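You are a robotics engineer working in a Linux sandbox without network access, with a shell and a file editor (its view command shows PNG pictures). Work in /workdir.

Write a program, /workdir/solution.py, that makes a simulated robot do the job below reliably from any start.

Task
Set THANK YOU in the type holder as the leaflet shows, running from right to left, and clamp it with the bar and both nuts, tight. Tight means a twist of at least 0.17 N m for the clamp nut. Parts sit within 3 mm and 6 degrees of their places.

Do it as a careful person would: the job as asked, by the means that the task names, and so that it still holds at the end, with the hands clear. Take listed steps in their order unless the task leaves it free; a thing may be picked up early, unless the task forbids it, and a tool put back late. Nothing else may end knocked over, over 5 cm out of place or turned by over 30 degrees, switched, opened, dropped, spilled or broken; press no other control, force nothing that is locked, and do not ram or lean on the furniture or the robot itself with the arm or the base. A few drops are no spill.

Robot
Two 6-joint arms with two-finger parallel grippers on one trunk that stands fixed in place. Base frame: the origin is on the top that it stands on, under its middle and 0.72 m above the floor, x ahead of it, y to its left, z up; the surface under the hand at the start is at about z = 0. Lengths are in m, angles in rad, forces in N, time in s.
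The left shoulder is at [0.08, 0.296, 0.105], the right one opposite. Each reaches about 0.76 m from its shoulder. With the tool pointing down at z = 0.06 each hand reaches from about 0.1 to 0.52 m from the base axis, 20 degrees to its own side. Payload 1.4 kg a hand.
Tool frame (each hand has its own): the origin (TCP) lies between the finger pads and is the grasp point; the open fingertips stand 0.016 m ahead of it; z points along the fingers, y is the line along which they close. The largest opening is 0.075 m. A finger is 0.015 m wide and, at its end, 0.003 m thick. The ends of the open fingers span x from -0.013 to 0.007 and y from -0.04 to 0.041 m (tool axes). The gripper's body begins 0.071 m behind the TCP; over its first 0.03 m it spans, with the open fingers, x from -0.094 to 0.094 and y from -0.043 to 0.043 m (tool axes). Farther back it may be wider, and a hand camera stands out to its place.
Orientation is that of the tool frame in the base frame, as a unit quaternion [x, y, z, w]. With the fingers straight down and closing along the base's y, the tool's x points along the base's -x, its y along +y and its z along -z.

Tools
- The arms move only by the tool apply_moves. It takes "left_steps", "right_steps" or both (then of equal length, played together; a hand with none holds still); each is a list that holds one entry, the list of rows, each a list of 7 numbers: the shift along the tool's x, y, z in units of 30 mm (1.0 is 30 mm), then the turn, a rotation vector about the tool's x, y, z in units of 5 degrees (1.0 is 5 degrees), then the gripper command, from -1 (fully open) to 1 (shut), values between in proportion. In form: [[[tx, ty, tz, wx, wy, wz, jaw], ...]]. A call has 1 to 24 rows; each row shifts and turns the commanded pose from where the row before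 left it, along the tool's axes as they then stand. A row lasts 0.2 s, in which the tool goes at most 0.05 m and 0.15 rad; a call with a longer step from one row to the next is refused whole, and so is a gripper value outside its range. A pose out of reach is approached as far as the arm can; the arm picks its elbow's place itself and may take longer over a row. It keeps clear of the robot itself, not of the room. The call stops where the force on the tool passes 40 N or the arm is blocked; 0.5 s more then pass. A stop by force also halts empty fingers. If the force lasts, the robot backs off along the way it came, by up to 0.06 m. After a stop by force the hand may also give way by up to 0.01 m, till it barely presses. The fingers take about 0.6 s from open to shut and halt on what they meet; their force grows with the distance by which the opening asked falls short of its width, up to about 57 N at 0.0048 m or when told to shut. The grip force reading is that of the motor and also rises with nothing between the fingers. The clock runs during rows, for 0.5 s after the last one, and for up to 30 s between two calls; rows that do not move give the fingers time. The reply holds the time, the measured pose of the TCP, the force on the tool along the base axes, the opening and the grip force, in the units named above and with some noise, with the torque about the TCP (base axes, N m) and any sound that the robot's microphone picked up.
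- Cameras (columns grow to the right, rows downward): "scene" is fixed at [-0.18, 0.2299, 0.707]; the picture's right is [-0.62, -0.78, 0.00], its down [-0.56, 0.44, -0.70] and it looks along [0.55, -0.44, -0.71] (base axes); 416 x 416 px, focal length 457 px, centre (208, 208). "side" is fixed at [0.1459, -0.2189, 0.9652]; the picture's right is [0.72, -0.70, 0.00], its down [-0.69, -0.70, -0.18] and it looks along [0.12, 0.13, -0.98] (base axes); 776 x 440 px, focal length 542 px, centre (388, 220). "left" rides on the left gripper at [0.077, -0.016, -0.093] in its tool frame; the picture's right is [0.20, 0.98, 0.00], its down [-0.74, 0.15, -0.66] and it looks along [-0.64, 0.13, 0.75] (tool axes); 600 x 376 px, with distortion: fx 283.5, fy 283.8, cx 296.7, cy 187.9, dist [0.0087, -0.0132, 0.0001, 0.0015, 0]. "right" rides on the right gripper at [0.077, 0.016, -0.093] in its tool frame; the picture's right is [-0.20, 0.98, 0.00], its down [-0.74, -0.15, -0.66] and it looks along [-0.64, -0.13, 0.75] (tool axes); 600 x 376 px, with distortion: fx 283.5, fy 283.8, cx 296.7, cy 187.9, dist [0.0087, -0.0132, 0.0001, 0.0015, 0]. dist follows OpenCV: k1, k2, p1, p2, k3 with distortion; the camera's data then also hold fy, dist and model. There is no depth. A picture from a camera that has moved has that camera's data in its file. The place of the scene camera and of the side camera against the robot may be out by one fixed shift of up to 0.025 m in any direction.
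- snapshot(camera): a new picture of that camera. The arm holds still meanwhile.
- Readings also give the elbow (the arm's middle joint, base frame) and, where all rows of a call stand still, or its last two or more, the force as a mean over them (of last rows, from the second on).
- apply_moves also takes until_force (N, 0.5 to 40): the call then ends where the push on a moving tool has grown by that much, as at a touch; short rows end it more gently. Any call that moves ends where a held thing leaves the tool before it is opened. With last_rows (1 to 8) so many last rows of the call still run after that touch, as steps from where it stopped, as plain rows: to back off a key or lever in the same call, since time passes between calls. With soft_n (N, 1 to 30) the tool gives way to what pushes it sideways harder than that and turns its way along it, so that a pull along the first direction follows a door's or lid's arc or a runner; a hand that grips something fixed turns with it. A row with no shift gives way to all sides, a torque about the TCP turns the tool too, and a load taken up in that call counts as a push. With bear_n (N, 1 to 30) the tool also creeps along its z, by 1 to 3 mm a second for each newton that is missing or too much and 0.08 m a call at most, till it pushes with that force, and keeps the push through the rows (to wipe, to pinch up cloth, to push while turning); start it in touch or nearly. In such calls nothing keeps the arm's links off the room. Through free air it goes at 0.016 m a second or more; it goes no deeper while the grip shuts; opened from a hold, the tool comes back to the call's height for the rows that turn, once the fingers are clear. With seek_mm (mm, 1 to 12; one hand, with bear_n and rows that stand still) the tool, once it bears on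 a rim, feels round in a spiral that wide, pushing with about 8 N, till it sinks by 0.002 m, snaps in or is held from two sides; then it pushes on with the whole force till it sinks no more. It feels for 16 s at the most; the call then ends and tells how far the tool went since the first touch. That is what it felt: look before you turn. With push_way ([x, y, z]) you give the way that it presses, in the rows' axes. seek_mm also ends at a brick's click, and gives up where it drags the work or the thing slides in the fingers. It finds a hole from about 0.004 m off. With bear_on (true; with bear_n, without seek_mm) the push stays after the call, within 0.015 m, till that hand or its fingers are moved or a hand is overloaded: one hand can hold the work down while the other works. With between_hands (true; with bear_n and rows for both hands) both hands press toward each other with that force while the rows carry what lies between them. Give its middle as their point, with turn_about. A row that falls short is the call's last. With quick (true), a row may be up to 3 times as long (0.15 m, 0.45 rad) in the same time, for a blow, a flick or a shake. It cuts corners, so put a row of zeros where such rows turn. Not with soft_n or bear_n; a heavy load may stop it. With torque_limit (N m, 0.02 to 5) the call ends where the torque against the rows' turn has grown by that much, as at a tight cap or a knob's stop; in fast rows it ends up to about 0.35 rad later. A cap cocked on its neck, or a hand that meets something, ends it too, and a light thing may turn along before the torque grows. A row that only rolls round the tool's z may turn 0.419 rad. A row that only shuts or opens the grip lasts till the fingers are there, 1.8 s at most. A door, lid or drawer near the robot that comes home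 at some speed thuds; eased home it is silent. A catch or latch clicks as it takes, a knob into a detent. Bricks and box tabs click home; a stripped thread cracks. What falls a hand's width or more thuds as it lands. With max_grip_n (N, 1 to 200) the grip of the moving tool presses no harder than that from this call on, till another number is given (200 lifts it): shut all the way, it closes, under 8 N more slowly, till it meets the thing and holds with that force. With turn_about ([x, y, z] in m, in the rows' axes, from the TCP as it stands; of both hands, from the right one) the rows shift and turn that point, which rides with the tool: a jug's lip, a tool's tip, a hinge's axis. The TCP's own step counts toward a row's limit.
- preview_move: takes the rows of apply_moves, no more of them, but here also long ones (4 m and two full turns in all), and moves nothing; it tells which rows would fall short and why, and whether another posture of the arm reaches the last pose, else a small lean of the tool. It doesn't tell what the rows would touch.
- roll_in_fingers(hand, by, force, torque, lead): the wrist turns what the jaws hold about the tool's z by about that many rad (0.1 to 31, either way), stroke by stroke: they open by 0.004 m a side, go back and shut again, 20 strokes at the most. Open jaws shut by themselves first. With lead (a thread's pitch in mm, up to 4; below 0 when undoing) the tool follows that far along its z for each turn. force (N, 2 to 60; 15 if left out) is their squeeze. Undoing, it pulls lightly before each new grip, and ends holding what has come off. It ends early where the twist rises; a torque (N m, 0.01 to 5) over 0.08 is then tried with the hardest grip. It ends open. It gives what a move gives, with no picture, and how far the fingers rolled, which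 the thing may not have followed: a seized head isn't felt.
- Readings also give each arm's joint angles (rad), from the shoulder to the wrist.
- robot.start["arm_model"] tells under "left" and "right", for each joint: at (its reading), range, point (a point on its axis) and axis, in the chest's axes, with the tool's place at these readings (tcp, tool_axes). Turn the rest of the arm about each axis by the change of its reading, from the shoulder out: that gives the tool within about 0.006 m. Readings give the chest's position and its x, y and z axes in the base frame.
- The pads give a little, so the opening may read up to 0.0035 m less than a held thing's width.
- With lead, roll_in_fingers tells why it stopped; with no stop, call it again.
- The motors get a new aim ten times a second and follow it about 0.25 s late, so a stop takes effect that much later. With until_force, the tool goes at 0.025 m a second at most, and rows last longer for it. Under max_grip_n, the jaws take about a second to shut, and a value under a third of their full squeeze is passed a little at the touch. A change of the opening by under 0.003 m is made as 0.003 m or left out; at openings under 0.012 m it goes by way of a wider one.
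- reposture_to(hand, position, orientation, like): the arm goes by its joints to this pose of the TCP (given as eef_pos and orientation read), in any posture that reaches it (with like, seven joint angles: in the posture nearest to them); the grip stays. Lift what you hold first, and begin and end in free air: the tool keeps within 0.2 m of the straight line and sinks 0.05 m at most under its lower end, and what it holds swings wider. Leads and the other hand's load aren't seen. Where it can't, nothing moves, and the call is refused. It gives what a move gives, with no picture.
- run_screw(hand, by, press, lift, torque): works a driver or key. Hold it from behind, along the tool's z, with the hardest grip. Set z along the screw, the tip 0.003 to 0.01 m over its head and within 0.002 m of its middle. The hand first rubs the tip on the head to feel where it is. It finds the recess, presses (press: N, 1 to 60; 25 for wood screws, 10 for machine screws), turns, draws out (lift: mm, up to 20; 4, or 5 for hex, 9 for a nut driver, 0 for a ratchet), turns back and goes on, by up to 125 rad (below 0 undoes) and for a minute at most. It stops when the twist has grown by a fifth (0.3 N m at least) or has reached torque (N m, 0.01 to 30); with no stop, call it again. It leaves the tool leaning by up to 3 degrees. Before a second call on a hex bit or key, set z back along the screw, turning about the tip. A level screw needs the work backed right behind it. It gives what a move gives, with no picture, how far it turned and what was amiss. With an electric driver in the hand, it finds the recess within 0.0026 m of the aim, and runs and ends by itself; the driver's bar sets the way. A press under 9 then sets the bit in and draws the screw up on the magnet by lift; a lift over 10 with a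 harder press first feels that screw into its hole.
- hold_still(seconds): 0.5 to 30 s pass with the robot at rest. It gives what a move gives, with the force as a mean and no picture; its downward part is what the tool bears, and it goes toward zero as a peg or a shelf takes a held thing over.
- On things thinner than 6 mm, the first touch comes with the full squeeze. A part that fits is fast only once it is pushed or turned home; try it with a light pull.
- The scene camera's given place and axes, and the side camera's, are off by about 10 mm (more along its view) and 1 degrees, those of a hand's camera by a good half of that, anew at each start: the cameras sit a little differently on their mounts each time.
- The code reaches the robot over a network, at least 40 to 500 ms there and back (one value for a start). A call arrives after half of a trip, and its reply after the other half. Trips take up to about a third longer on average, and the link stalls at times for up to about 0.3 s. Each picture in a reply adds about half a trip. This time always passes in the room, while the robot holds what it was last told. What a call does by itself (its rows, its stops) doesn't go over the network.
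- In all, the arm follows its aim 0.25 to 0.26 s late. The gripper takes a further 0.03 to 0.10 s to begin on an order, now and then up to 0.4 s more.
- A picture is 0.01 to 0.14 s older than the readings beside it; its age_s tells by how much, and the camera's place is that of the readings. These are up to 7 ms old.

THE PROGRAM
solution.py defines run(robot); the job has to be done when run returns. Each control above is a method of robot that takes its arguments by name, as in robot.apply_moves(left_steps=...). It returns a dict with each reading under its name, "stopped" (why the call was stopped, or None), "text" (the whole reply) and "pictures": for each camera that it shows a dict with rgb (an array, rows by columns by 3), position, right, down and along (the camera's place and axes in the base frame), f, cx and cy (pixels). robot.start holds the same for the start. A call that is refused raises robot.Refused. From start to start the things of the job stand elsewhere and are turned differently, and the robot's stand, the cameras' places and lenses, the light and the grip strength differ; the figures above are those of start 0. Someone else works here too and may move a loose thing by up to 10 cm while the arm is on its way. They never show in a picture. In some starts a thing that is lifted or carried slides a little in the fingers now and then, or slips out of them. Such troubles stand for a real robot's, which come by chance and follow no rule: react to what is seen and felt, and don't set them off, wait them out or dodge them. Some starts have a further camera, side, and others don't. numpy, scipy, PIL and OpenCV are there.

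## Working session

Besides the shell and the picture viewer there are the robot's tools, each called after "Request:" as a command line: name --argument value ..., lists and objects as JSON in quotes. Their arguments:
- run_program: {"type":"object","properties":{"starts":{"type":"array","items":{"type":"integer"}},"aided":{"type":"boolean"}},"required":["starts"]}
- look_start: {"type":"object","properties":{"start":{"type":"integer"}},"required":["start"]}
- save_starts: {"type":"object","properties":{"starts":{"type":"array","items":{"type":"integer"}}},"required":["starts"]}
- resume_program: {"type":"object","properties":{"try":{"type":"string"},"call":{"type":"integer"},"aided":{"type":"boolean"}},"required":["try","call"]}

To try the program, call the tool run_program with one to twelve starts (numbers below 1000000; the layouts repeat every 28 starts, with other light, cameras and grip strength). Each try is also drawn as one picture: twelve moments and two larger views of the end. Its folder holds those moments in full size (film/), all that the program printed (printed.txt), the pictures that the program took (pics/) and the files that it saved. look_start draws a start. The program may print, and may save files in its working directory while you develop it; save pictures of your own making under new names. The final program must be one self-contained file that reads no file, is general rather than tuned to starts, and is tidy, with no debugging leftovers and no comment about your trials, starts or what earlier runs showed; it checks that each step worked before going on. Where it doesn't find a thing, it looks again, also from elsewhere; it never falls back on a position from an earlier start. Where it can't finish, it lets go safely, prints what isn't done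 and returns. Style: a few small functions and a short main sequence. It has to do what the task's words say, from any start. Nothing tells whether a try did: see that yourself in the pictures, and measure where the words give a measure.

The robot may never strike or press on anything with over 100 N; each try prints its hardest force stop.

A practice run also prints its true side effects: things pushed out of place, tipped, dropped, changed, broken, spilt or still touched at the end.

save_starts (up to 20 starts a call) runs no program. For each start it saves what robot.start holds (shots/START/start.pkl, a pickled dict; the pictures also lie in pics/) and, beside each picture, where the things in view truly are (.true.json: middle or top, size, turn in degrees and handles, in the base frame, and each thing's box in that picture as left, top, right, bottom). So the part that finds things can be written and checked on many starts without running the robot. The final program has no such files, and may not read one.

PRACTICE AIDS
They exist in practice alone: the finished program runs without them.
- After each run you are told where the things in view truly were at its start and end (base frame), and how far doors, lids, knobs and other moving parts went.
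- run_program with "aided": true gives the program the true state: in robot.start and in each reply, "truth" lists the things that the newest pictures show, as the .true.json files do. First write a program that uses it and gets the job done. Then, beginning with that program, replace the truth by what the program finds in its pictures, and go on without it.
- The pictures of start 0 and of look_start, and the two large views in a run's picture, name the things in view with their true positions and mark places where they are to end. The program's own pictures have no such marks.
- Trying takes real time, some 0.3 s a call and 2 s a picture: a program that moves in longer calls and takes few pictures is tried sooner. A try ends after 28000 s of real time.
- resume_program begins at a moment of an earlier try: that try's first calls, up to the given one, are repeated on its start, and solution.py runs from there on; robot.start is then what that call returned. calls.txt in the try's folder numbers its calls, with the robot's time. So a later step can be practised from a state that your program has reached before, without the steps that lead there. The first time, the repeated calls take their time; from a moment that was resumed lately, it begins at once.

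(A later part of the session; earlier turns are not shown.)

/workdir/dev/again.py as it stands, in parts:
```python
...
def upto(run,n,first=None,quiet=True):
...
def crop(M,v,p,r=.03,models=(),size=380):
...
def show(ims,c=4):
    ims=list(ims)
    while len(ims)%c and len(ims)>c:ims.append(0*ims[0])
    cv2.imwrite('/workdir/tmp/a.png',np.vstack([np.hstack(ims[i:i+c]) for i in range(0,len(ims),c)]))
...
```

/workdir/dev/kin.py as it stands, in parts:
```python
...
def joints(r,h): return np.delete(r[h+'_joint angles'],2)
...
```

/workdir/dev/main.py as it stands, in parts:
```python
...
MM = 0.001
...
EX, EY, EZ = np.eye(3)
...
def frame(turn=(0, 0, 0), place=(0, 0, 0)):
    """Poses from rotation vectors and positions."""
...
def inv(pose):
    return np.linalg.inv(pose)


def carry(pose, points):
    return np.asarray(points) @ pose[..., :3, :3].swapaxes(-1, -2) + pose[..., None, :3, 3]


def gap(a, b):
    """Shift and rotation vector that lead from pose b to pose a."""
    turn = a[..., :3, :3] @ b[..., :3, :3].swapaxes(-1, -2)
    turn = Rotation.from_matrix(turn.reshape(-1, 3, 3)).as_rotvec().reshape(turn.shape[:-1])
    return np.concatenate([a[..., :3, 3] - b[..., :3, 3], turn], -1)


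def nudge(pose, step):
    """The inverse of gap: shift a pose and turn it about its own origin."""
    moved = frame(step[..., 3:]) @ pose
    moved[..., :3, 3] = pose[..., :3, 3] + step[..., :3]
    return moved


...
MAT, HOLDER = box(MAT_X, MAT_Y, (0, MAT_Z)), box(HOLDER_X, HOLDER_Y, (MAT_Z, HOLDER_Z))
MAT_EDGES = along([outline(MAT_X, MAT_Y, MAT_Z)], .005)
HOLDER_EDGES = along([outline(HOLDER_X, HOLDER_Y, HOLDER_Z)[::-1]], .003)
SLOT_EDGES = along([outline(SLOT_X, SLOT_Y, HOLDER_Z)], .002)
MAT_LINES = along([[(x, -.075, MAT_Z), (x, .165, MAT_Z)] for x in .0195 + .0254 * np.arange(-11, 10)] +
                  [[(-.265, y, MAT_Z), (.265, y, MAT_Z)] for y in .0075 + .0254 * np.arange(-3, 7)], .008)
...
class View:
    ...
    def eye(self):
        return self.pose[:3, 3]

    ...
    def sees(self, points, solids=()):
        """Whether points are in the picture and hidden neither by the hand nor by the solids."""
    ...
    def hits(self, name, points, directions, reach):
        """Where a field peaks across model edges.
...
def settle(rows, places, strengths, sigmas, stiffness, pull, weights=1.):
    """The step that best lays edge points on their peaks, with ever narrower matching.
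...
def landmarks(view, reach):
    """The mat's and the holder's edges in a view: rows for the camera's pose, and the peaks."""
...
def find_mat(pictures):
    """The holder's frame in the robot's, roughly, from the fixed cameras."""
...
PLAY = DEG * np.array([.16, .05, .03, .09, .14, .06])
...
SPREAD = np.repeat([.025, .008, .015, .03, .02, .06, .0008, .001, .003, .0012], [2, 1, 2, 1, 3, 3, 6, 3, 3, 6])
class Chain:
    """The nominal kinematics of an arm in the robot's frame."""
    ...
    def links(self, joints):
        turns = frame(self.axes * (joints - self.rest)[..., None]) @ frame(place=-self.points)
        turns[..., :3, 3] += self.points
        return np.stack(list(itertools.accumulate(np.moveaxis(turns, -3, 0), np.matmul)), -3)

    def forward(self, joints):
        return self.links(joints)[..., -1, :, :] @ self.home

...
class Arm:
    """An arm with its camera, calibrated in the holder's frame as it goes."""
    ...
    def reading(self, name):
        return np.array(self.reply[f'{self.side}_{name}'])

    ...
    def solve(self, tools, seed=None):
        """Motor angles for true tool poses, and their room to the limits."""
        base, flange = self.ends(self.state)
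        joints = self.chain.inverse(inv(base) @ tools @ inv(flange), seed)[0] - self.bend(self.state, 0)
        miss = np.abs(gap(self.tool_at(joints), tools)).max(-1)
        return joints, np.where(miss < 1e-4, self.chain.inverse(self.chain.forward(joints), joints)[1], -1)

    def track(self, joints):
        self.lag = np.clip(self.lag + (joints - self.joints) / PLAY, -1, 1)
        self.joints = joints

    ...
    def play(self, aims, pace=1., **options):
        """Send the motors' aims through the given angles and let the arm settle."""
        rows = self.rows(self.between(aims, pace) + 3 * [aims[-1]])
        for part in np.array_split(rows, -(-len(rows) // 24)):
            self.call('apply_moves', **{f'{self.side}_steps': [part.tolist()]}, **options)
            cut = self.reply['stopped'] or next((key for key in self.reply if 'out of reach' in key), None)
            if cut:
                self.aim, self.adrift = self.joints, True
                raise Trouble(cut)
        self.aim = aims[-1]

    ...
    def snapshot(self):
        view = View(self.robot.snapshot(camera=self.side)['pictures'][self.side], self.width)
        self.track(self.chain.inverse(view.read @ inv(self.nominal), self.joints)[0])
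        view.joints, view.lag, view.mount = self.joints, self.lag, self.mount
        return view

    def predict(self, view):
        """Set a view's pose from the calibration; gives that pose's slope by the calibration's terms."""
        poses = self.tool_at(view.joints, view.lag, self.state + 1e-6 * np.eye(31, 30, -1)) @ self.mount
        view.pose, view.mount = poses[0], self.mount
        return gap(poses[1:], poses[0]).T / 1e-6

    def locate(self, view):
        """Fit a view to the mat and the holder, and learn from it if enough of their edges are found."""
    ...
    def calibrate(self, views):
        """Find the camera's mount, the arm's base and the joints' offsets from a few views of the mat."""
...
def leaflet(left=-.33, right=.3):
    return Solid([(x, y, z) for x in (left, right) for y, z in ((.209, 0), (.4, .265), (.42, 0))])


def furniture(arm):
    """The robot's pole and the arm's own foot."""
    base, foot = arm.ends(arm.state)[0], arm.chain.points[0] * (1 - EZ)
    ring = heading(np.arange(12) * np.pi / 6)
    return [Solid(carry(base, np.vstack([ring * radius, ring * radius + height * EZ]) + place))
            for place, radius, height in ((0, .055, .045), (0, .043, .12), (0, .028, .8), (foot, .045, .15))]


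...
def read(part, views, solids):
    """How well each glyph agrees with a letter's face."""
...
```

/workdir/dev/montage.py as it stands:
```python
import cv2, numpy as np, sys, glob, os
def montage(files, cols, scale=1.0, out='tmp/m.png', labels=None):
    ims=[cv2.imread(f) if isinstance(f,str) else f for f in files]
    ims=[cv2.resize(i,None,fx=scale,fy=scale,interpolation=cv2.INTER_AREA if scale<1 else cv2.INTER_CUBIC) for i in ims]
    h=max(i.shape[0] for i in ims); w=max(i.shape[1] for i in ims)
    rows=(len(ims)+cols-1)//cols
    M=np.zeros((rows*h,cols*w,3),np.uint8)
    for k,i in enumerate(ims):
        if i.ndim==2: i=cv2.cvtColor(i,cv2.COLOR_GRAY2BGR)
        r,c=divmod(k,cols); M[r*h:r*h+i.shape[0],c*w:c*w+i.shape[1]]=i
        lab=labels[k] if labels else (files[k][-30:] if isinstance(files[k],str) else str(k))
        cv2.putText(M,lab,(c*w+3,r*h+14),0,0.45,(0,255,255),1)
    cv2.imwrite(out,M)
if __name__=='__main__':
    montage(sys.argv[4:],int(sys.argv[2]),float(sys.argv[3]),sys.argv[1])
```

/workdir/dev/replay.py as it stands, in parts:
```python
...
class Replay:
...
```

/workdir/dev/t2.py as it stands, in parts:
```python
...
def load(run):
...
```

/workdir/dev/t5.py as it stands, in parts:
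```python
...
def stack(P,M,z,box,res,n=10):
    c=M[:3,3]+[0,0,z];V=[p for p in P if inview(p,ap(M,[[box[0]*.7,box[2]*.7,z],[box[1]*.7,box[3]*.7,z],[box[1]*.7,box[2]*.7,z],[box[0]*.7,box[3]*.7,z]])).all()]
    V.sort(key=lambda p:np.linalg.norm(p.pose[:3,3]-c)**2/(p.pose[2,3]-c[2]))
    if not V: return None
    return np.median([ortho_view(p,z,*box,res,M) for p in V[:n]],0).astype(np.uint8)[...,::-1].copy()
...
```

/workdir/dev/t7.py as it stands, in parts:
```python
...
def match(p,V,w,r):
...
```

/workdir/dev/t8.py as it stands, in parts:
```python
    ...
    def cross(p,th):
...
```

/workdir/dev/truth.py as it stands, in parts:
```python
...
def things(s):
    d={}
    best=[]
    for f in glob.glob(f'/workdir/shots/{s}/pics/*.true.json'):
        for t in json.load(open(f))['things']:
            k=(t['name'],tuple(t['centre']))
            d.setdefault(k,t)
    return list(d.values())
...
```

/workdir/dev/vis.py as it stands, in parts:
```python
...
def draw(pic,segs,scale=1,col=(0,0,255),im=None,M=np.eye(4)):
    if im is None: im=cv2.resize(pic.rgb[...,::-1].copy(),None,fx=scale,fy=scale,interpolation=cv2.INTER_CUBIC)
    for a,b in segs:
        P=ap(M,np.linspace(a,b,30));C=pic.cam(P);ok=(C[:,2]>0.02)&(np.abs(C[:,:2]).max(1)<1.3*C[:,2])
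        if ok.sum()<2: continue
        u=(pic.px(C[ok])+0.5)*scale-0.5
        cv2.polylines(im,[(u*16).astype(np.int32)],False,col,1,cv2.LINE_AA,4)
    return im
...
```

```bash
cd /workdir/dev; cat > y1.py <<'E'
from again import *
M,b,V=upto('032_start61',120,first=70)
p=np.array([.283,.060,.007])
vs=[v for k,v in V.items() if (65<k<76 or 110<k<120)]
print([(v.call,round(v.support,2)) for v in vs])
show([crop(M,v,p,.03) for v in vs],3)
E
OMP_NUM_THREADS=1 timeout 500 python3 y1.py; python3 - <<E
import sys;sys.path.insert(0,'/workdir/dev')
from truth import *
print([t for t in things(5) if ' t ' in t['name']])
E
```

```text
[(68, np.float64(0.59)), (71, np.float64(0.71)), (75, np.float64(0.54)), (113, np.float64(0.56)), (116, np.float64(0.57)), (119, np.float64(0.69))]
[{'name': 'letter t type', 'centre': [0.555, -0.271, 0.007], 'size': [0.013, 0.023, 0.023], 'yaw': 135.0, 'tilt': 90, 'foot_top_z': [0.0, 0.013], 'box': [268, 345, 285, 363]}]
```

View /workdir/tmp/a.png

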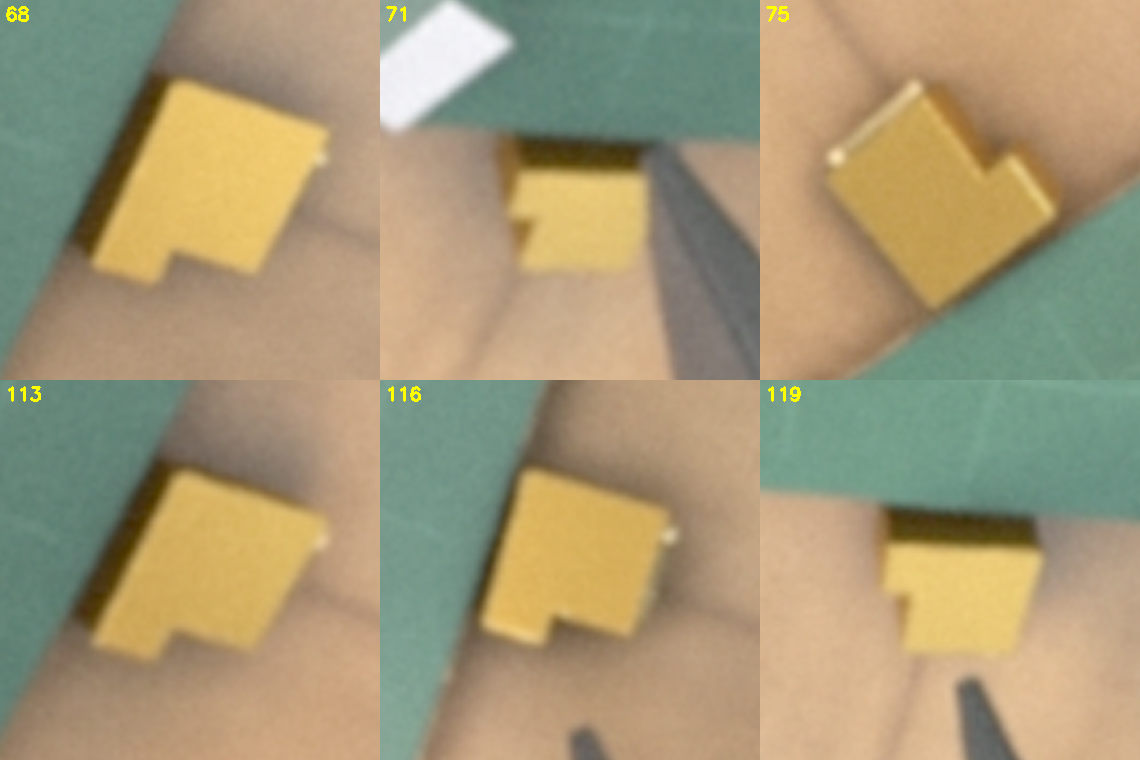

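```bash
cd /workdir/dev; cat > views.py <<'E'
"""views_of(run): all snapshots of a run, located with the CURRENT main (no replay of decisions)"""
from again import *
import main as M
cv2.setNumThreads(1)
def views_of(run,upto=10**6,hook=None):
    R=Replay(run);pictures=R.start['pictures']
    arm=M.Arm(R,'right',M.find_mat([pictures[n] for n in ('scene','side') if n in pictures]));V={};first=[]
    ncal=int(re.match(r'\[(\d+)\]',open(R.d+'/out.txt').read())[1])
    for n in range(1,min(upto+1,len(R.L))):
        name,kw,r=R.L[n]
        if name=='snapshot':
            R.n=n-1;v=arm.snapshot();v.call=n;V[n]=v;v.truth=r.get('truth')
            if n>ncal:
                if hook:hook(arm,v)
                arm.locate(v)
            else:first.append(v)
        elif isinstance(r,dict) and 'right_joint angles' in r and name!='preview_move':
            arm.reply=r;arm.track(np.delete(arm.reading('joint angles'),2))
        if n==ncal:
            with contextlib.redirect_stdout(io.StringIO()):arm.calibrate(first)
            arm.walls=[M.leaflet(),*M.furniture(arm)]
    return arm,V
E
cat > y2.py <<'E'
from views import *
import time
for run in sys.argv[1:]:
    t=time.time();arm,V=views_of(run)
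    s=np.array([v.support for v in V.values()])
    print(run,len(s),'support pct',np.percentile(s,[0,5,25,50,75]),'unlocated',[(k,round(float(v.support),2)) for k,v in V.items() if v.support<=.5],round(time.time()-t))
    g=np.array([v.note[1] for v in V.values() if hasattr(v,'note')]);print('  innov sd',g.std(0)*np.repeat([1000,57.3],3),'low trust',[(k,v.note[0]) for k,v in V.items() if hasattr(v,'note') and v.note[0]<1])
E
(OMP_NUM_THREADS=1 timeout 550 python3 y2.py 032_start61 032_start47 032_start64 032_start34 > ../tmp/o1 2>&1 &) ; OMP_NUM_THREADS=1 timeout 550 python3 y2.py 032_start54 032_start48 032_start58; sleep 5; cat ../tmp/o1
```

```text
032_start54 446 support pct [0.05 0.47 0.64 0.7  0.75] unlocated [(129, 0.47), (133, 0.45), (455, 0.47), (465, 0.5), (475, 0.46), (481, 0.48), (483, 0.48), (548, 0.49), (555, 0.5), (558, 0.31), (578, 0.34), (583, 0.46), (586, 0.34), (604, 0.48), (607, 0.3), (641, 0.49), (670, 0.5), (968, 0.46), (971, 0.29), (975, 0.09), (978, 0.49), (1049, 0.46), (1052, 0.07), (1136, 0.05), (1139, 0.3), (1143, 0.42), (1146, 0.23), (1225, 0.08), (1228, 0.27), (1300, 0.44), (1308, 0.47), (1311, 0.26), (1395, 0.08), (1398, 0.28)] 55
  innov sd [0.57 0.45 0.69 0.15 0.09 0.09] low trust [(126, 0.2), (139, 0.05), (431, 0.2), (489, 0.2), (508, 0.2), (520, 0.2), (576, 0.2), (613, 0.2), (651, 0.05), (660, 0.05), (1042, 0.2), (1045, 0.2), (1180, 0.2), (1404, 0.2), (1503, 0.2)]
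032_start48 214 support pct [0.48 0.5  0.54 0.59 0.63] unlocated [(25, 0.49), (71, 0.49), (115, 0.48), (413, 0.48), (496, 0.48), (604, 0.48), (611, 0.49), (824, 0.48)] 28
  innov sd [0.55 0.36 0.43 0.09 0.06 0.1 ] low trust [(31, 0.2), (498, 0.2), (602, 0.05), (730, 0.2), (777, 0.2), (920, 0.2)]
032_start58 211 support pct [0.43 0.58 0.62 0.67 0.71] unlocated [(442, 0.43)] 25
  innov sd [0.4  0.34 0.32 0.07 0.06 0.09] low trust [(617, 0.2)]
032_start61 142 support pct [0.31 0.46 0.53 0.59 0.64] unlocated [(62, 0.46), (128, 0.42), (131, 0.38), (193, 0.45), (227, 0.47), (231, 0.36), (240, 0.5), (300, 0.47), (317, 0.48), (336, 0.4), (346, 0.46), (355, 0.41), (399, 0.46), (433, 0.46), (437, 0.31)] 21
  innov sd [0.63 0.69 0.54 0.14 0.1  0.14] low trust [(28, 0.2), (119, 0.2), (125, 0.2), (134, 0.05), (161, 0.2), (186, 0.2), (291, 0.05), (333, 0.2), (352, 0.2), (392, 0.2), (446, 0.2)]
032_start47 167 support pct [0.52 0.59 0.66 0.71 0.77] unlocated [] 22
  innov sd [0.45 0.37 0.43 0.1  0.06 0.09] low trust []
032_start64 47 support pct [0.48 0.52 0.56 0.61 0.65] unlocated [(25, 0.48), (131, 0.5)] 9
  innov sd [0.55 0.42 0.43 0.09 0.07 0.09] low trust []
032_start34 216 support pct [0.49 0.61 0.69 0.73 0.76] unlocated [(469, 0.49)] 26
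  innov sd [0.46 0.37 0.43 0.1  0.07 0.08] low trust [(458, 0.2)]
```

```bash
cd /workdir/dev; cat > y3.py <<'E'
from views import *
ims=[]
for a in sys.argv[1:]:
    run,cs=a.split(':');cs=list(map(int,cs.split(',')))
    arm,V=views_of(run,max(cs))
    for c in cs:
        v=V[c];im=draw(v,[M.MAT_EDGES[::2],M.HOLDER_EDGES[::2],M.MAT_LINES[::3]]);cv2.putText(im,f'{run[-2:]}:{c} {v.support:.2f}',(5,20),0,.6,(0,255,255),2);ims.append(im)
show(ims,3)
E
OMP_NUM_THREADS=1 timeout 550 python3 y3.py 032_start54:558,968,971,975,978,1052 032_start61:128,131,231
```

```text
(no output)
```

View /workdir/tmp/a.png

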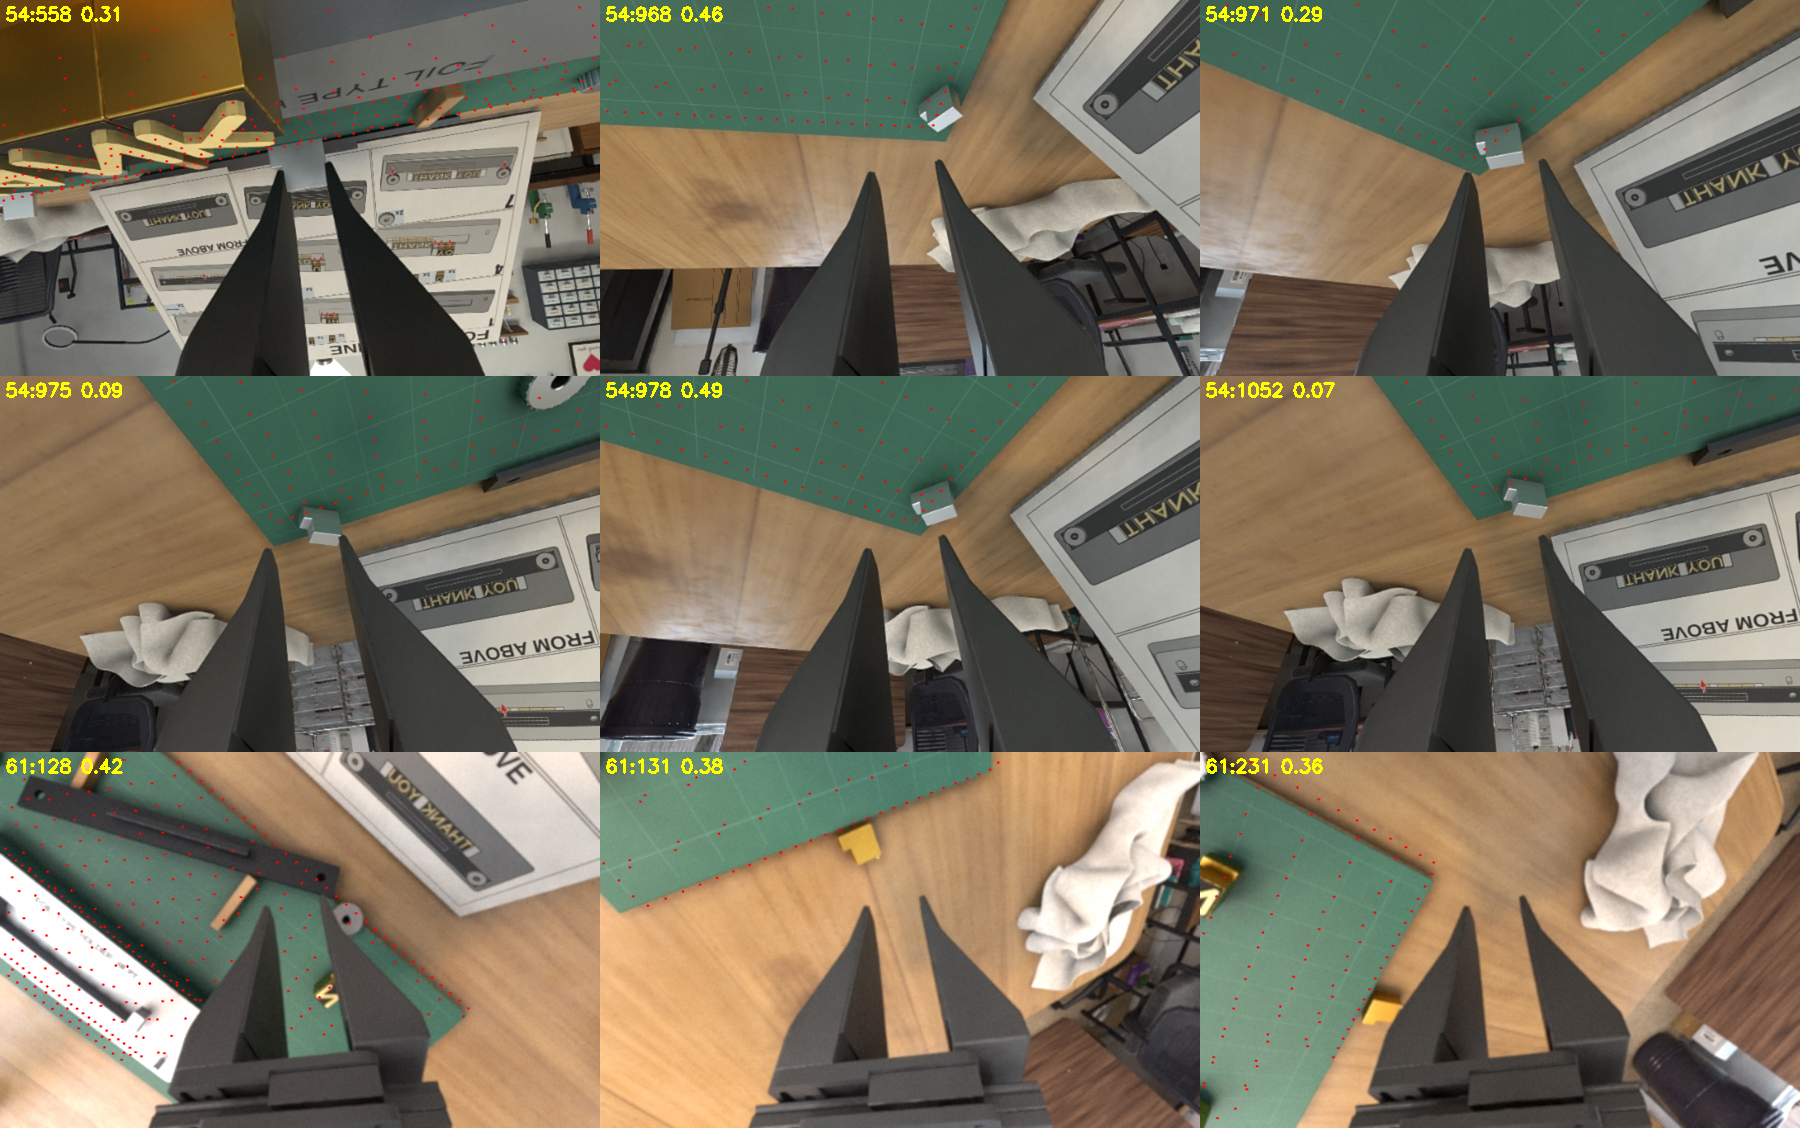

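```bash
cd /workdir/dev; cat > y4.py <<'E'
from views import *
import copy
from main import *
def bykind(view):
    o=[]
    for name,model in [('borders', MAT_EDGES), ('edges', HOLDER_EDGES), ('edges', SLOT_EDGES), ('lines', MAT_LINES)]:
        points, directions = model[view.sees(model[:, 0], [HOLDER])].swapaxes(0, 1)
        lever, places, strengths = view.hits(name, points, directions, 2.5)
        g=np.exp(-.5*(places/.6)**2)
        o.append(f'{len(points)}:{(np.minimum(strengths,1)*g).max(-1).mean():.2f}/{((strengths>0)*g).max(-1).mean():.2f}' if len(points) else '-')
    return ' '.join(o)
def hook(arm,view):
    if view.call not in cs:return
    self=copy.copy(arm)
    keep = np.r_[np.ones(24), np.full(6, np.exp(-np.abs(view.joints - self.seen).max() / .3 - .1))]
    self.state, self.seen = self.state * keep, view.joints
    self.doubt = self.doubt * np.outer(keep, keep) + np.diag((1 - keep ** 2) * SPREAD ** 2)
    slope = self.predict(view)
    stiffness = inv(slope @ self.doubt @ slope.T + np.diag(np.repeat([.1 * MM, .0003], 3) ** 2))
    expected = view.pose
    print(view.call,view.joints,view.lag,view.picture.get('age_s'))
    for reaches, trust in (((6, 2.5), 1), ((20, 11, 6, 2.5), .2), ((50, 35, 20, 11, 6, 2.5), .05), ((50, 35, 20, 11, 6, 2.5), .002)):
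        view.pose = expected
        for reach in reaches:
            step, information, support = settle(*landmarks(view, reach), np.geomspace(reach / 2, max(.6, reach / 10), 5), trust * stiffness, trust * stiffness @ gap(expected, view.pose), .1)
            view.pose = nudge(view.pose, step)
        print('   ',trust,round(support.sum() / (len(support) + 10),2),gap(view.pose,expected)*np.repeat([1000,57.3],3),bykind(view))
for a in sys.argv[1:]:
    run,cs=a.split(':');cs=list(map(int,cs.split(',')))
    arm,V=views_of(run,max(cs),hook)
E
OMP_NUM_THREADS=1 timeout 550 python3 y4.py 032_start54:961,965,968,971,975,1052 032_start61:128,131,231 032_start48:25,413
```

```text
961 [ 0.34  0.47  1.47  0.68  1.57 -1.69] [-0.95  0.78 -1.   -1.    0.45 -0.54] 0.034
    1 0.75 [ 0.13 -0.37  0.1  -0.    0.04 -0.06] 26:0.61/0.61 - - 268:0.79/0.83
    0.2 0.76 [ 0.26 -0.44  0.06  0.01  0.08 -0.07] 26:0.58/0.58 - - 268:0.81/0.84
    0.05 0.77 [ 0.4  -0.46 -0.06  0.02  0.13 -0.07] 26:0.58/0.58 - - 269:0.82/0.85
    0.002 0.77 [ 0.5  -0.38 -0.13 -0.    0.16 -0.06] 26:0.58/0.58 - - 269:0.82/0.86
968 [0.25 0.94 0.54 1.35 1.72 0.66] [-1.    1.   -1.    1.   -1.    0.14] 0.024
    1 0.06 [ 0.09  0.01 -0.13 -0.01  0.01 -0.01] 59:0.00/0.00 - - 124:0.10/0.18
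    0.2 0.07 [-0.14  0.19 -0.63 -0.04  0.07 -0.01] 59:0.01/0.02 - - 127:0.11/0.21
    0.05 0.46 [-4.78  1.45 -3.79 -0.49  0.82  0.06] 61:0.62/0.62 - - 140:0.43/0.48
    0.002 0.47 [ -4.23  -2.51 -10.02  -1.68  -0.39  -1.17] 63:0.78/0.79 - - 146:0.37/0.39
971 [0.24 0.97 0.63 1.17 1.55 0.11] [-1.    1.   -1.    0.6  -0.66 -0.86] 0.045
    1 0.07 [ 0.16 -0.08 -0.06 -0.01 -0.   -0.02] 49:0.00/0.00 - - 76:0.13/0.25
    0.2 0.09 [ 0.23 -0.08 -0.05 -0.   -0.02 -0.02] 49:0.00/0.00 - - 76:0.13/0.24
    0.05 0.29 [-0.73 -2.75 -6.3  -1.41  0.76 -0.1 ] 51:0.52/0.52 - - 87:0.17/0.21
    0.002 0.43 [-5.03 -1.25 -7.31 -1.62 -0.58 -1.11] 51:0.74/0.74 - - 89:0.30/0.33
975 [ 0.19  1.    0.48  1.34  1.39 -0.41] [-1.    1.   -1.    1.   -1.   -0.86] 0.037
    1 0.07 [-0.08  0.03 -0.11 -0.02  0.02  0.01] 56:0.02/0.02 - - 96:0.10/0.21
    0.2 0.08 [-0.46  0.14 -0.08 -0.03  0.06  0.05] 56:0.02/0.02 - - 98:0.12/0.25
    0.05 0.09 [-1.49 -0.29 -0.26 -0.26  0.3   0.13] 57:0.01/0.02 - - 101:0.11/0.23
    0.002 0.36 [-7.89 -1.73 -6.19 -2.61  0.07 -0.9 ] 59:0.62/0.62 - - 119:0.26/0.30
1052 [ 0.19  1.    0.45  1.32  1.4  -0.41] [-1.    1.   -1.    1.   -1.   -0.74] 0.03
    1 0.06 [ 0.04 -0.1  -0.13 -0.04  0.02 -0.01] 51:0.01/0.02 - - 65:0.09/0.16
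    0.2 0.06 [ 0.1  -0.24 -0.12 -0.05  0.03 -0.04] 51:0.01/0.01 - - 65:0.09/0.17
    0.05 0.07 [ 0.29 -0.32 -0.44 -0.08  0.06 -0.11] 50:0.02/0.02 - - 65:0.12/0.25
    0.002 0.44 [-7.5  -3.65 -5.39 -2.66  0.32 -0.53] 55:0.59/0.61 - - 94:0.36/0.39
128 [0.22 0.86 0.86 1.43 1.11 1.63] [ 0.91  0.65 -1.    1.   -1.    1.  ] 0.042
    1 0.12 [-0.49  0.86 -0.58  0.2  -0.11  0.06] 89:0.18/0.19 105:0.01/0.01 152:0.09/0.09 356:0.16/0.21
    0.2 0.41 [-0.83  2.07  0.45  0.53 -0.11  0.3 ] 89:0.47/0.48 105:0.80/0.80 151:0.31/0.31 353:0.32/0.40
    0.05 0.42 [ 0.04  2.83 -0.32  0.34  0.1   0.29] 89:0.48/0.48 105:0.73/0.73 151:0.35/0.35 353:0.36/0.44
    0.002 0.43 [ 0.76  3.65 -1.08  0.13  0.26  0.26] 89:0.56/0.56 105:0.62/0.62 151:0.41/0.41 353:0.38/0.46
131 [-0.16  1.01  0.54  1.47  1.2   0.61] [-1.   -1.    1.    0.53  0.87 -0.74] 0.041
    1 0.18 [ 0.02 -0.02 -0.09 -0.01 -0.01  0.02] 57:0.25/0.25 - - 77:0.16/0.27
    0.2 0.22 [ 0.03  0.14 -0.62 -0.01 -0.2   0.26] 56:0.31/0.31 - - 76:0.18/0.28
    0.05 0.38 [ 0.08  0.15 -1.78 -0.01 -0.36  0.64] 57:0.64/0.64 - - 75:0.22/0.30
    0.002 0.77 [ 1.33 10.51 -4.51 -0.31 -0.17  0.7 ] 54:0.81/0.81 - - 74:0.84/0.86
231 [0.1  1.01 0.56 1.2  1.51 1.53] [ 1.    1.   -1.    0.81 -0.56  1.  ] 0.044
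    1 0.17 [-0.58  0.12 -0.78 -0.1   0.11  0.06] 61:0.10/0.10 - - 187:0.20/0.29
    0.2 0.24 [-0.77  0.26 -3.44 -0.34  0.22  0.25] 59:0.20/0.20 - - 185:0.27/0.35
    0.05 0.36 [-1.34  0.26 -5.2  -0.46  0.21  0.65] 60:0.39/0.39 - - 183:0.36/0.45
    0.002 0.59 [-1.61 10.82 -6.03 -0.5   0.2   0.85] 57:0.71/0.71 - - 174:0.64/0.75
25 [-0.19  0.38  1.44  1.35  1.68 -1.43] [-1.   -1.    1.    0.93  1.    1.  ] 0.05
    1 0.48 [ 0.01 -0.21  0.18 -0.02 -0.03  0.02] 108:0.81/0.81 37:0.78/0.78 - 364:0.37/0.44
    0.2 0.49 [-0.04 -0.53  0.46 -0.   -0.06  0.01] 108:0.85/0.85 37:0.78/0.78 - 363:0.37/0.44
    0.05 0.49 [-0.14 -0.86  0.57  0.03 -0.09 -0.01] 108:0.87/0.87 37:0.78/0.78 - 364:0.37/0.43
    0.002 0.49 [-0.28 -1.16  0.58  0.07 -0.11 -0.03] 108:0.88/0.88 38:0.77/0.77 - 365:0.36/0.43
413 [ 0.65  0.29  1.79  0.64  1.51 -0.06] [ 1.   -0.69 -0.86 -0.27  1.    1.  ] 0.032
    1 0.47 [-0.1   0.17  0.32  0.05 -0.02  0.03] 90:0.44/0.44 66:0.93/0.93 22:0.03/0.07 375:0.43/0.48
    0.2 0.47 [-0.14  0.16  0.48  0.01 -0.03  0.03] 90:0.41/0.42 66:0.95/0.95 22:0.02/0.04 375:0.44/0.49
    0.05 0.48 [-0.18  0.13  0.68 -0.06 -0.04  0.02] 90:0.39/0.39 66:0.97/0.97 22:0.06/0.08 375:0.45/0.51
    0.002 0.47 [-0.23  0.11  0.9  -0.13 -0.05  0.01] 90:0.34/0.35 66:0.98/0.98 23:0.02/0.06 376:0.46/0.52
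```

```bash
cd /workdir/dev; cat > y5.py <<'E'
from views import *
from main import *
for a in sys.argv[1:]:
    run,cs=a.split(':');cs=list(map(int,cs.split(',')))
    arm,V=views_of(run,max(cs));R=arm.robot
    print('state',arm.state[:3]*1000,arm.state[3:6]*57.3,arm.state[6:12]*57.3,arm.state[12:18]*57.3,arm.state[18:21]*1000,arm.state[21:24]*57.3)
    sd=np.sqrt(np.diag(arm.doubt));print('sd',sd[:3]*1000,sd[3:6]*57.3,sd[6:12]*57.3)
    for c in cs:
        k=max(i for i in range(c) if R.L[i][0]=='apply_moves')
        print(c,np.delete(R.L[k][2]['right_joint angles'],2)*57.3,(V[c].joints-np.delete(R.L[k][2]['right_joint angles'],2))*57.3)
    J=np.array([v.joints for v in V.values()]);print(np.percentile(J[:,2],[0,5,10,25,50,75,100]))
    for v in V.values():
        if v.joints[2]<1.0:print(v.call,v.joints,round(v.support,2),v.note[1]*np.repeat([1000,57.3],3) if hasattr(v,'note') else '')
E
OMP_NUM_THREADS=1 timeout 550 python3 y5.py 032_start54:961,968,971,975 032_start61:128,131,231
```

```text
state [11.84  8.14 -4.48] [ 0.49 -0.83  3.  ] [-1.19  0.64  0.7   3.33  2.88  1.21] [ 0.03  0.01 -0.01  0.03  0.01  0.  ] [-0.74  0.   -1.49] [ 0.04 -0.06 -0.  ]
sd [1.16 1.81 0.29] [0.02 0.02 0.4 ] [0.4  0.03 0.05 0.05 0.02 0.17]
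961 [ 19.42  26.99  84.23  39.19  89.79 -97.12] [ 0.01 -0.01 -0.02 -0.04 -0.08  0.03]
968 [14.32 53.58 31.23 77.01 98.33 37.7 ] [-0.08  0.27 -0.44  0.3  -0.05 -0.05]
971 [13.92 55.18 36.21 66.93 88.81  6.02] [-0.01  0.18 -0.39  0.14  0.05  0.01]
975 [ 10.72  57.13  28.19  76.38  79.93 -23.38] [-0.08  0.28 -0.71  0.33 -0.09  0.01]
[0.48 0.97 1.07 1.34 1.63 2.05 2.32]
62 [0.94 0.75 0.94 1.3  1.02 1.72] 0.66 [-1.18 -1.14 -1.43 -0.35 -0.03  0.22]
126 [ 0.08  0.83  0.79  1.46  1.6  -1.24] 0.62 [-0.66 -1.88 -2.61 -0.57  0.46  0.02]
129 [-0.32  0.85  0.99  1.29  0.8  -0.79] 0.47 
133 [-0.28  0.88  0.97  1.31  0.85 -0.78] 0.45 
139 [-0.27  0.86  0.95  1.35  0.84 -0.74] 0.51 [-0.54  1.23 -2.18 -0.19 -0.18  0.01]
157 [ 0.78  0.71  0.96  1.45  1.57 -0.88] 0.74 [ 0.36  0.05 -0.49 -0.07 -0.05 -0.1 ]
187 [ 0.78  0.71  0.95  1.45  1.58 -0.88] 0.74 [ 0.19  0.26 -0.29  0.01 -0.06 -0.03]
299 [ 0.79  0.71  0.98  1.44  1.57 -0.88] 0.74 [ 0.29  0.25 -0.01  0.09 -0.05 -0.07]
449 [ 0.79  0.72  0.97  1.45  1.58 -0.87] 0.74 [ 0.32 -0.04 -0.13 -0.04 -0.07 -0.06]
690 [-0.05  0.71  0.98  1.46  1.56 -0.33] 0.73 [ 0.07  0.32 -0.07  0.13 -0.05 -0.06]
725 [ 1.02  0.73  0.96  1.31  2.   -1.7 ] 0.75 [-0.04 -0.18 -0.16 -0.11 -0.04  0.01]
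761 [ 0.06  0.67  0.91  1.46  1.59 -1.96] 0.64 [-0.33 -0.53 -0.39 -0.11  0.13 -0.04]
910 [0.92 0.73 0.93 1.47 1.45 0.65] 0.75 [ 0.18  0.32 -0.66  0.03 -0.08  0.04]
964 [ 0.54  0.81  0.98  1.14  1.98 -1.86] 0.73 [-0.13 -0.59 -0.75 -0.31  0.12  0.02]
968 [0.25 0.94 0.54 1.35 1.72 0.66] 0.46 
971 [0.24 0.97 0.63 1.17 1.55 0.11] 0.29 
975 [ 0.19  1.    0.48  1.34  1.39 -0.41] 0.09 
state [13.16 -8.79  4.42] [ 0.1  -0.31  1.24] [ 1.03  0.29  0.95 -5.54 -1.86  4.33] [-0.05 -0.04  0.01 -0.05 -0.    0.04] [-0.72  0.57 -2.63] [-0.   -0.33 -0.01]
sd [2.85 4.02 0.68] [0.05 0.03 0.92] [0.92 0.06 0.14 0.14 0.03 0.17]
128 [12.72 49.51 49.22 82.   63.83 93.51] [-0.01 -0.02 -0.04  0.11 -0.03  0.02]
131 [-9.28 57.99 30.6  84.12 68.93 34.9 ] [-0.06 -0.11  0.13 -0.04 -0.02  0.02]
231 [ 5.5  57.99 32.37 68.82 86.18 87.61] [ 0.05  0.14 -0.21  0.16  0.06  0.12]
[0.54 0.77 0.94 1.18 1.36 1.74 2.25]
59 [0.91 0.89 0.82 1.46 1.11 1.63] 0.51 [ 2.26  1.32 -0.87  0.04 -0.1  -0.08]
119 [0.08 0.78 0.95 1.22 1.75 0.41] 0.69 [-0.75  2.31 -1.47  0.03 -0.11  0.38]
122 [0.32 0.72 0.96 1.41 1.87 0.99] 0.59 [-1.97  0.63 -0.34 -0.03  0.13  0.3 ]
125 [0.1  0.8  0.96 1.02 1.52 1.54] 0.65 [-0.74  1.86 -1.33  0.13 -0.11  0.32]
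128 [0.22 0.86 0.86 1.43 1.11 1.63] 0.42 
131 [-0.16  1.01  0.54  1.47  1.2   0.61] 0.38 
134 [0.43 0.9  0.77 1.42 1.17 0.47] 0.66 [-2.2   2.88 -3.25  0.52 -0.25  0.86]
186 [ 1.01  0.91  0.59  1.42  1.5  -0.37] 0.72 [ 1.45  0.95 -1.31 -0.04 -0.34  0.13]
189 [0.87 0.82 0.77 1.32 1.67 0.17] 0.52 [ 0.11 -0.84 -0.93 -0.38 -0.07  0.03]
231 [0.1  1.01 0.56 1.2  1.51 1.53] 0.36 
```

```bash
cd /workdir/dev; cat > y6.py <<'E'
from views import *
from main import *
for run in sys.argv[1:]:
    arm,V=views_of(run);D=[]
    for c,view in V.items():
        stiffness=np.diag(np.repeat([.01,.03],3)**-2);expected=view.pose;best=None
        for reaches in ((6,2.5,2),(20,11,6,2.5,2),(50, 35, 20, 11, 6, 2.5,2)):
            view.pose=expected
            for reach in reaches:
                step, information, support = settle(*landmarks(view, reach), np.geomspace(reach / 2, max(.6, reach / 10), 5), stiffness, stiffness @ gap(expected, view.pose), .1)
                view.pose = nudge(view.pose, step)
            s=support.sum()/(len(support)+10)
            if best is None or s>best[0]+.02:best=(s,view.pose,information-stiffness)
            if s>.5:break
        D.append((c,view.joints,view.lag,*best))
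    pickle.dump((arm.chain.__dict__,arm.base,arm.state,arm.mount,D),open(f'/workdir/tmp/cal_{run}.pkl','wb'))
    print(run,[(d[0],round(float(d[3]),2)) for d in D if d[3]<.45])
E
(OMP_NUM_THREADS=1 timeout 550 python3 y6.py 032_start61 032_start47 032_start64 032_start34 > ../tmp/o1 2>&1 &) ; OMP_NUM_THREADS=1 timeout 550 python3 y6.py 032_start54 032_start48 032_start58; sleep 5; cat ../tmp/o1
cat > y7.py <<'E'
import pickle,glob,sys
from main import *
np.set_printoptions(suppress=True,linewidth=220,precision=2)
def torque(ch,J):
    L=ch.links(J);axes=(L[...,:3,:3]@ch.axes[...,None])[...,0];pts=carry(L,ch.points[:,None])[...,0,:];tcp=ch.forward(J)[:,:3,3]
    ends=np.concatenate([pts,tcp[:,None]],1);com=(ends[:,1:]+ends[:,:-1])/2;m=np.array([0,1.4,1.,.45,.35,.9])
    T=np.zeros((len(J),6))
    for j in range(6):
        T[:,j]=(np.cross(com[:,j:]-pts[:,j,None],-9.8*m[j:,None]*EZ).sum(1)*axes[:,j]).sum(1)
    return T
for f in sorted(glob.glob('/workdir/tmp/cal_*.pkl')):
    cd,base,state,mount,D=pickle.load(open(f,'rb'));ch=Chain.__new__(Chain);ch.__dict__=cd
    D=[d for d in D if d[3]>.45]
    J,lag,P,I=(np.array([d[k] for d in D]) for k in (1,2,4,5))
    C=inv(I+np.eye(6)*1)+np.diag(np.repeat([.1*MM,.0003],3)**2);W=inv(np.linalg.cholesky(C))
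    T=torque(ch,J);Jc=J-ch.rest*0-np.array([.5,.3,1.6,1.1,1.57,0])
    feats=dict(none=[],grav=[T-T.mean(0)],lin=[Jc],sc=[np.sin(Jc),np.cos(Jc)-1],gl=[T-T.mean(0),Jc],gsc=[T-T.mean(0),np.sin(Jc),np.cos(Jc)-1],gsc2=[T-T.mean(0),np.sin(Jc),np.cos(Jc)-1,np.sin(2*Jc),np.cos(2*Jc)-1])
    print(f[-11:],len(D))
    for name,F in feats.items():
        n=24+6*len(F);x=np.r_[state[:24],np.zeros(6*len(F))];prior=np.r_[SPREAD[:24],np.full(6*len(F),.02)]
        def model(x):
            b=x[6:12]-lag*(PLAY+x[12:18])+sum(F[k]*x[24+6*k:30+6*k] for k in range(len(F)))
            return nudge(base,x[:6])@ch.forward(J+b)@frame(x[21:24],x[18:21])@mount
        for it in range(6):
            M0=model(x);e=gap(P,M0);r=(W@e[...,None])[...,0];A=W@np.stack([gap(model(x+1e-6*d),M0)/1e-6 for d in np.eye(n)],-1)
            w=1/np.sqrt(1+(r**2).sum(1)/60)
            A=(A*w[:,None,None]).reshape(-1,n);x=x+np.linalg.solve(A.T@A+np.diag(prior**-2),A.T@(r*w[:,None]).ravel()-x/prior**2)
        c=(r**2).sum(1)
        print(f'  {name:5s} chi2 med {np.median(c):.1f} mean {c.mean():.1f} max {c.max():.0f}',x[24:]*57.3 if name in('gsc',) else '')
E
OMP_NUM_THREADS=1 timeout 550 python3 y7.py
```

```text
032_start54 [(558, 0.3), (578, 0.3), (586, 0.3), (607, 0.27), (1300, 0.44)]
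032_start48 []
032_start58 [(442, 0.44)]
032_start61 [(128, 0.44), (336, 0.44), (355, 0.44)]
032_start47 []
032_start64 []
032_start34 []
start34.pkl 216
  none  chi2 med 25.7 mean 48.9 max 381 
  grav  chi2 med 17.1 mean 36.0 max 323 
  lin   chi2 med 16.4 mean 36.5 max 331 
  sc    chi2 med 15.8 mean 35.0 max 354 
  gl    chi2 med 15.9 mean 35.4 max 336 
  gsc   chi2 med 15.3 mean 33.5 max 346 [-0.    0.04 -0.04  0.39  0.61  1.16  0.04  0.09 -0.01 -0.05  0.19  0.03  0.11 -0.07 -0.1   1.29 -0.26  0.05]
  gsc2  chi2 med 15.1 mean 32.7 max 355 
start47.pkl 167
  none  chi2 med 24.7 mean 38.5 max 301 
  grav  chi2 med 13.3 mean 26.1 max 309 
  lin   chi2 med 14.1 mean 26.7 max 288 
  sc    chi2 med 13.3 mean 26.3 max 309 
  gl    chi2 med 12.6 mean 25.7 max 291 
  gsc   chi2 med 12.5 mean 25.5 max 321 [ 0.    0.01  0.02  0.34  0.44  0.42  0.01  0.39  0.03 -0.02  0.   -0.01 -0.16  0.01 -0.03  0.25 -0.16  0.02]
  gsc2  chi2 med 11.8 mean 24.9 max 320 
start48.pkl 214
  none  chi2 med 23.6 mean 57.9 max 351 
  grav  chi2 med 16.7 mean 46.2 max 288 
  lin   chi2 med 17.0 mean 47.6 max 290 
  sc    chi2 med 16.7 mean 46.4 max 278 
  gl    chi2 med 16.3 mean 45.8 max 294 
  gsc   chi2 med 16.2 mean 44.7 max 282 [ 0.    0.04 -0.    0.41  0.26  1.31  0.04 -0.04 -0.01  0.26  0.05 -0.    0.08 -0.35 -0.07  0.64 -0.53  0.02]
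  gsc2  chi2 med 15.6 mean 43.2 max 290 
start54.pkl 441
  none  chi2 med 51.5 mean 368.6 max 10255 
  grav  chi2 med 34.8 mean 285.9 max 8204 
  lin   chi2 med 36.4 mean 294.4 max 8325 
  sc    chi2 med 35.0 mean 228.4 max 6250 
  gl    chi2 med 34.1 mean 269.3 max 7629 
  gsc   chi2 med 32.1 mean 212.1 max 5935 [-0.    0.09 -0.05  0.63  0.58  0.7   0.13 -0.4  -0.08  0.11  0.14  0.02  0.07 -0.26 -0.58  1.21 -0.24  0.05]
  gsc2  chi2 med 28.6 mean 63.5 max 960 
start58.pkl 210
  none  chi2 med 17.6 mean 37.6 max 241 
  grav  chi2 med 14.2 mean 27.5 max 216 
  lin   chi2 med 16.3 mean 27.9 max 202 
  sc    chi2 med 16.1 mean 27.0 max 199 
  gl    chi2 med 14.8 mean 26.8 max 209 
  gsc   chi2 med 14.5 mean 25.8 max 205 [ 0.   -0.06  0.14  0.27  0.48  0.84 -0.04  0.95  0.03 -0.11  0.01  0.02  0.01  0.41  0.06  0.69 -0.22  0.06]
  gsc2  chi2 med 14.2 mean 24.9 max 201 
start61.pkl 139
  none  chi2 med 34.8 mean 156.6 max 5473 
  grav  chi2 med 25.8 mean 137.5 max 4975 
  lin   chi2 med 26.4 mean 144.6 max 5179 
  sc    chi2 med 23.5 mean 126.9 max 4538 
  gl    chi2 med 23.8 mean 125.7 max 4356 
  gsc   chi2 med 22.4 mean 118.8 max 4300 [-0.   -0.22  0.49 -0.03 -0.36 -0.29 -0.    2.26  0.05  0.29 -0.51 -0.02  0.11 -0.91  0.84  1.04 -0.41 -0.  ]
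  gsc2  chi2 med 23.4 mean 106.1 max 3655 
start64.pkl 47
  none  chi2 med 12.3 mean 23.2 max 143 
  grav  chi2 med 9.9 mean 19.1 max 140 
  lin   chi2 med 10.0 mean 18.2 max 108 
  sc    chi2 med 7.8 mean 16.8 max 113 
  gl    chi2 med 9.9 mean 17.5 max 124 
  gsc   chi2 med 8.1 mean 15.9 max 118 [ 0.    0.2  -0.15  0.6   0.51  0.81  0.15 -1.18  0.09  0.41 -0.02 -0.    0.19  0.52 -0.44  1.54 -0.23  0.02]
  gsc2  chi2 med 6.7 mean 14.5 max 111 
```

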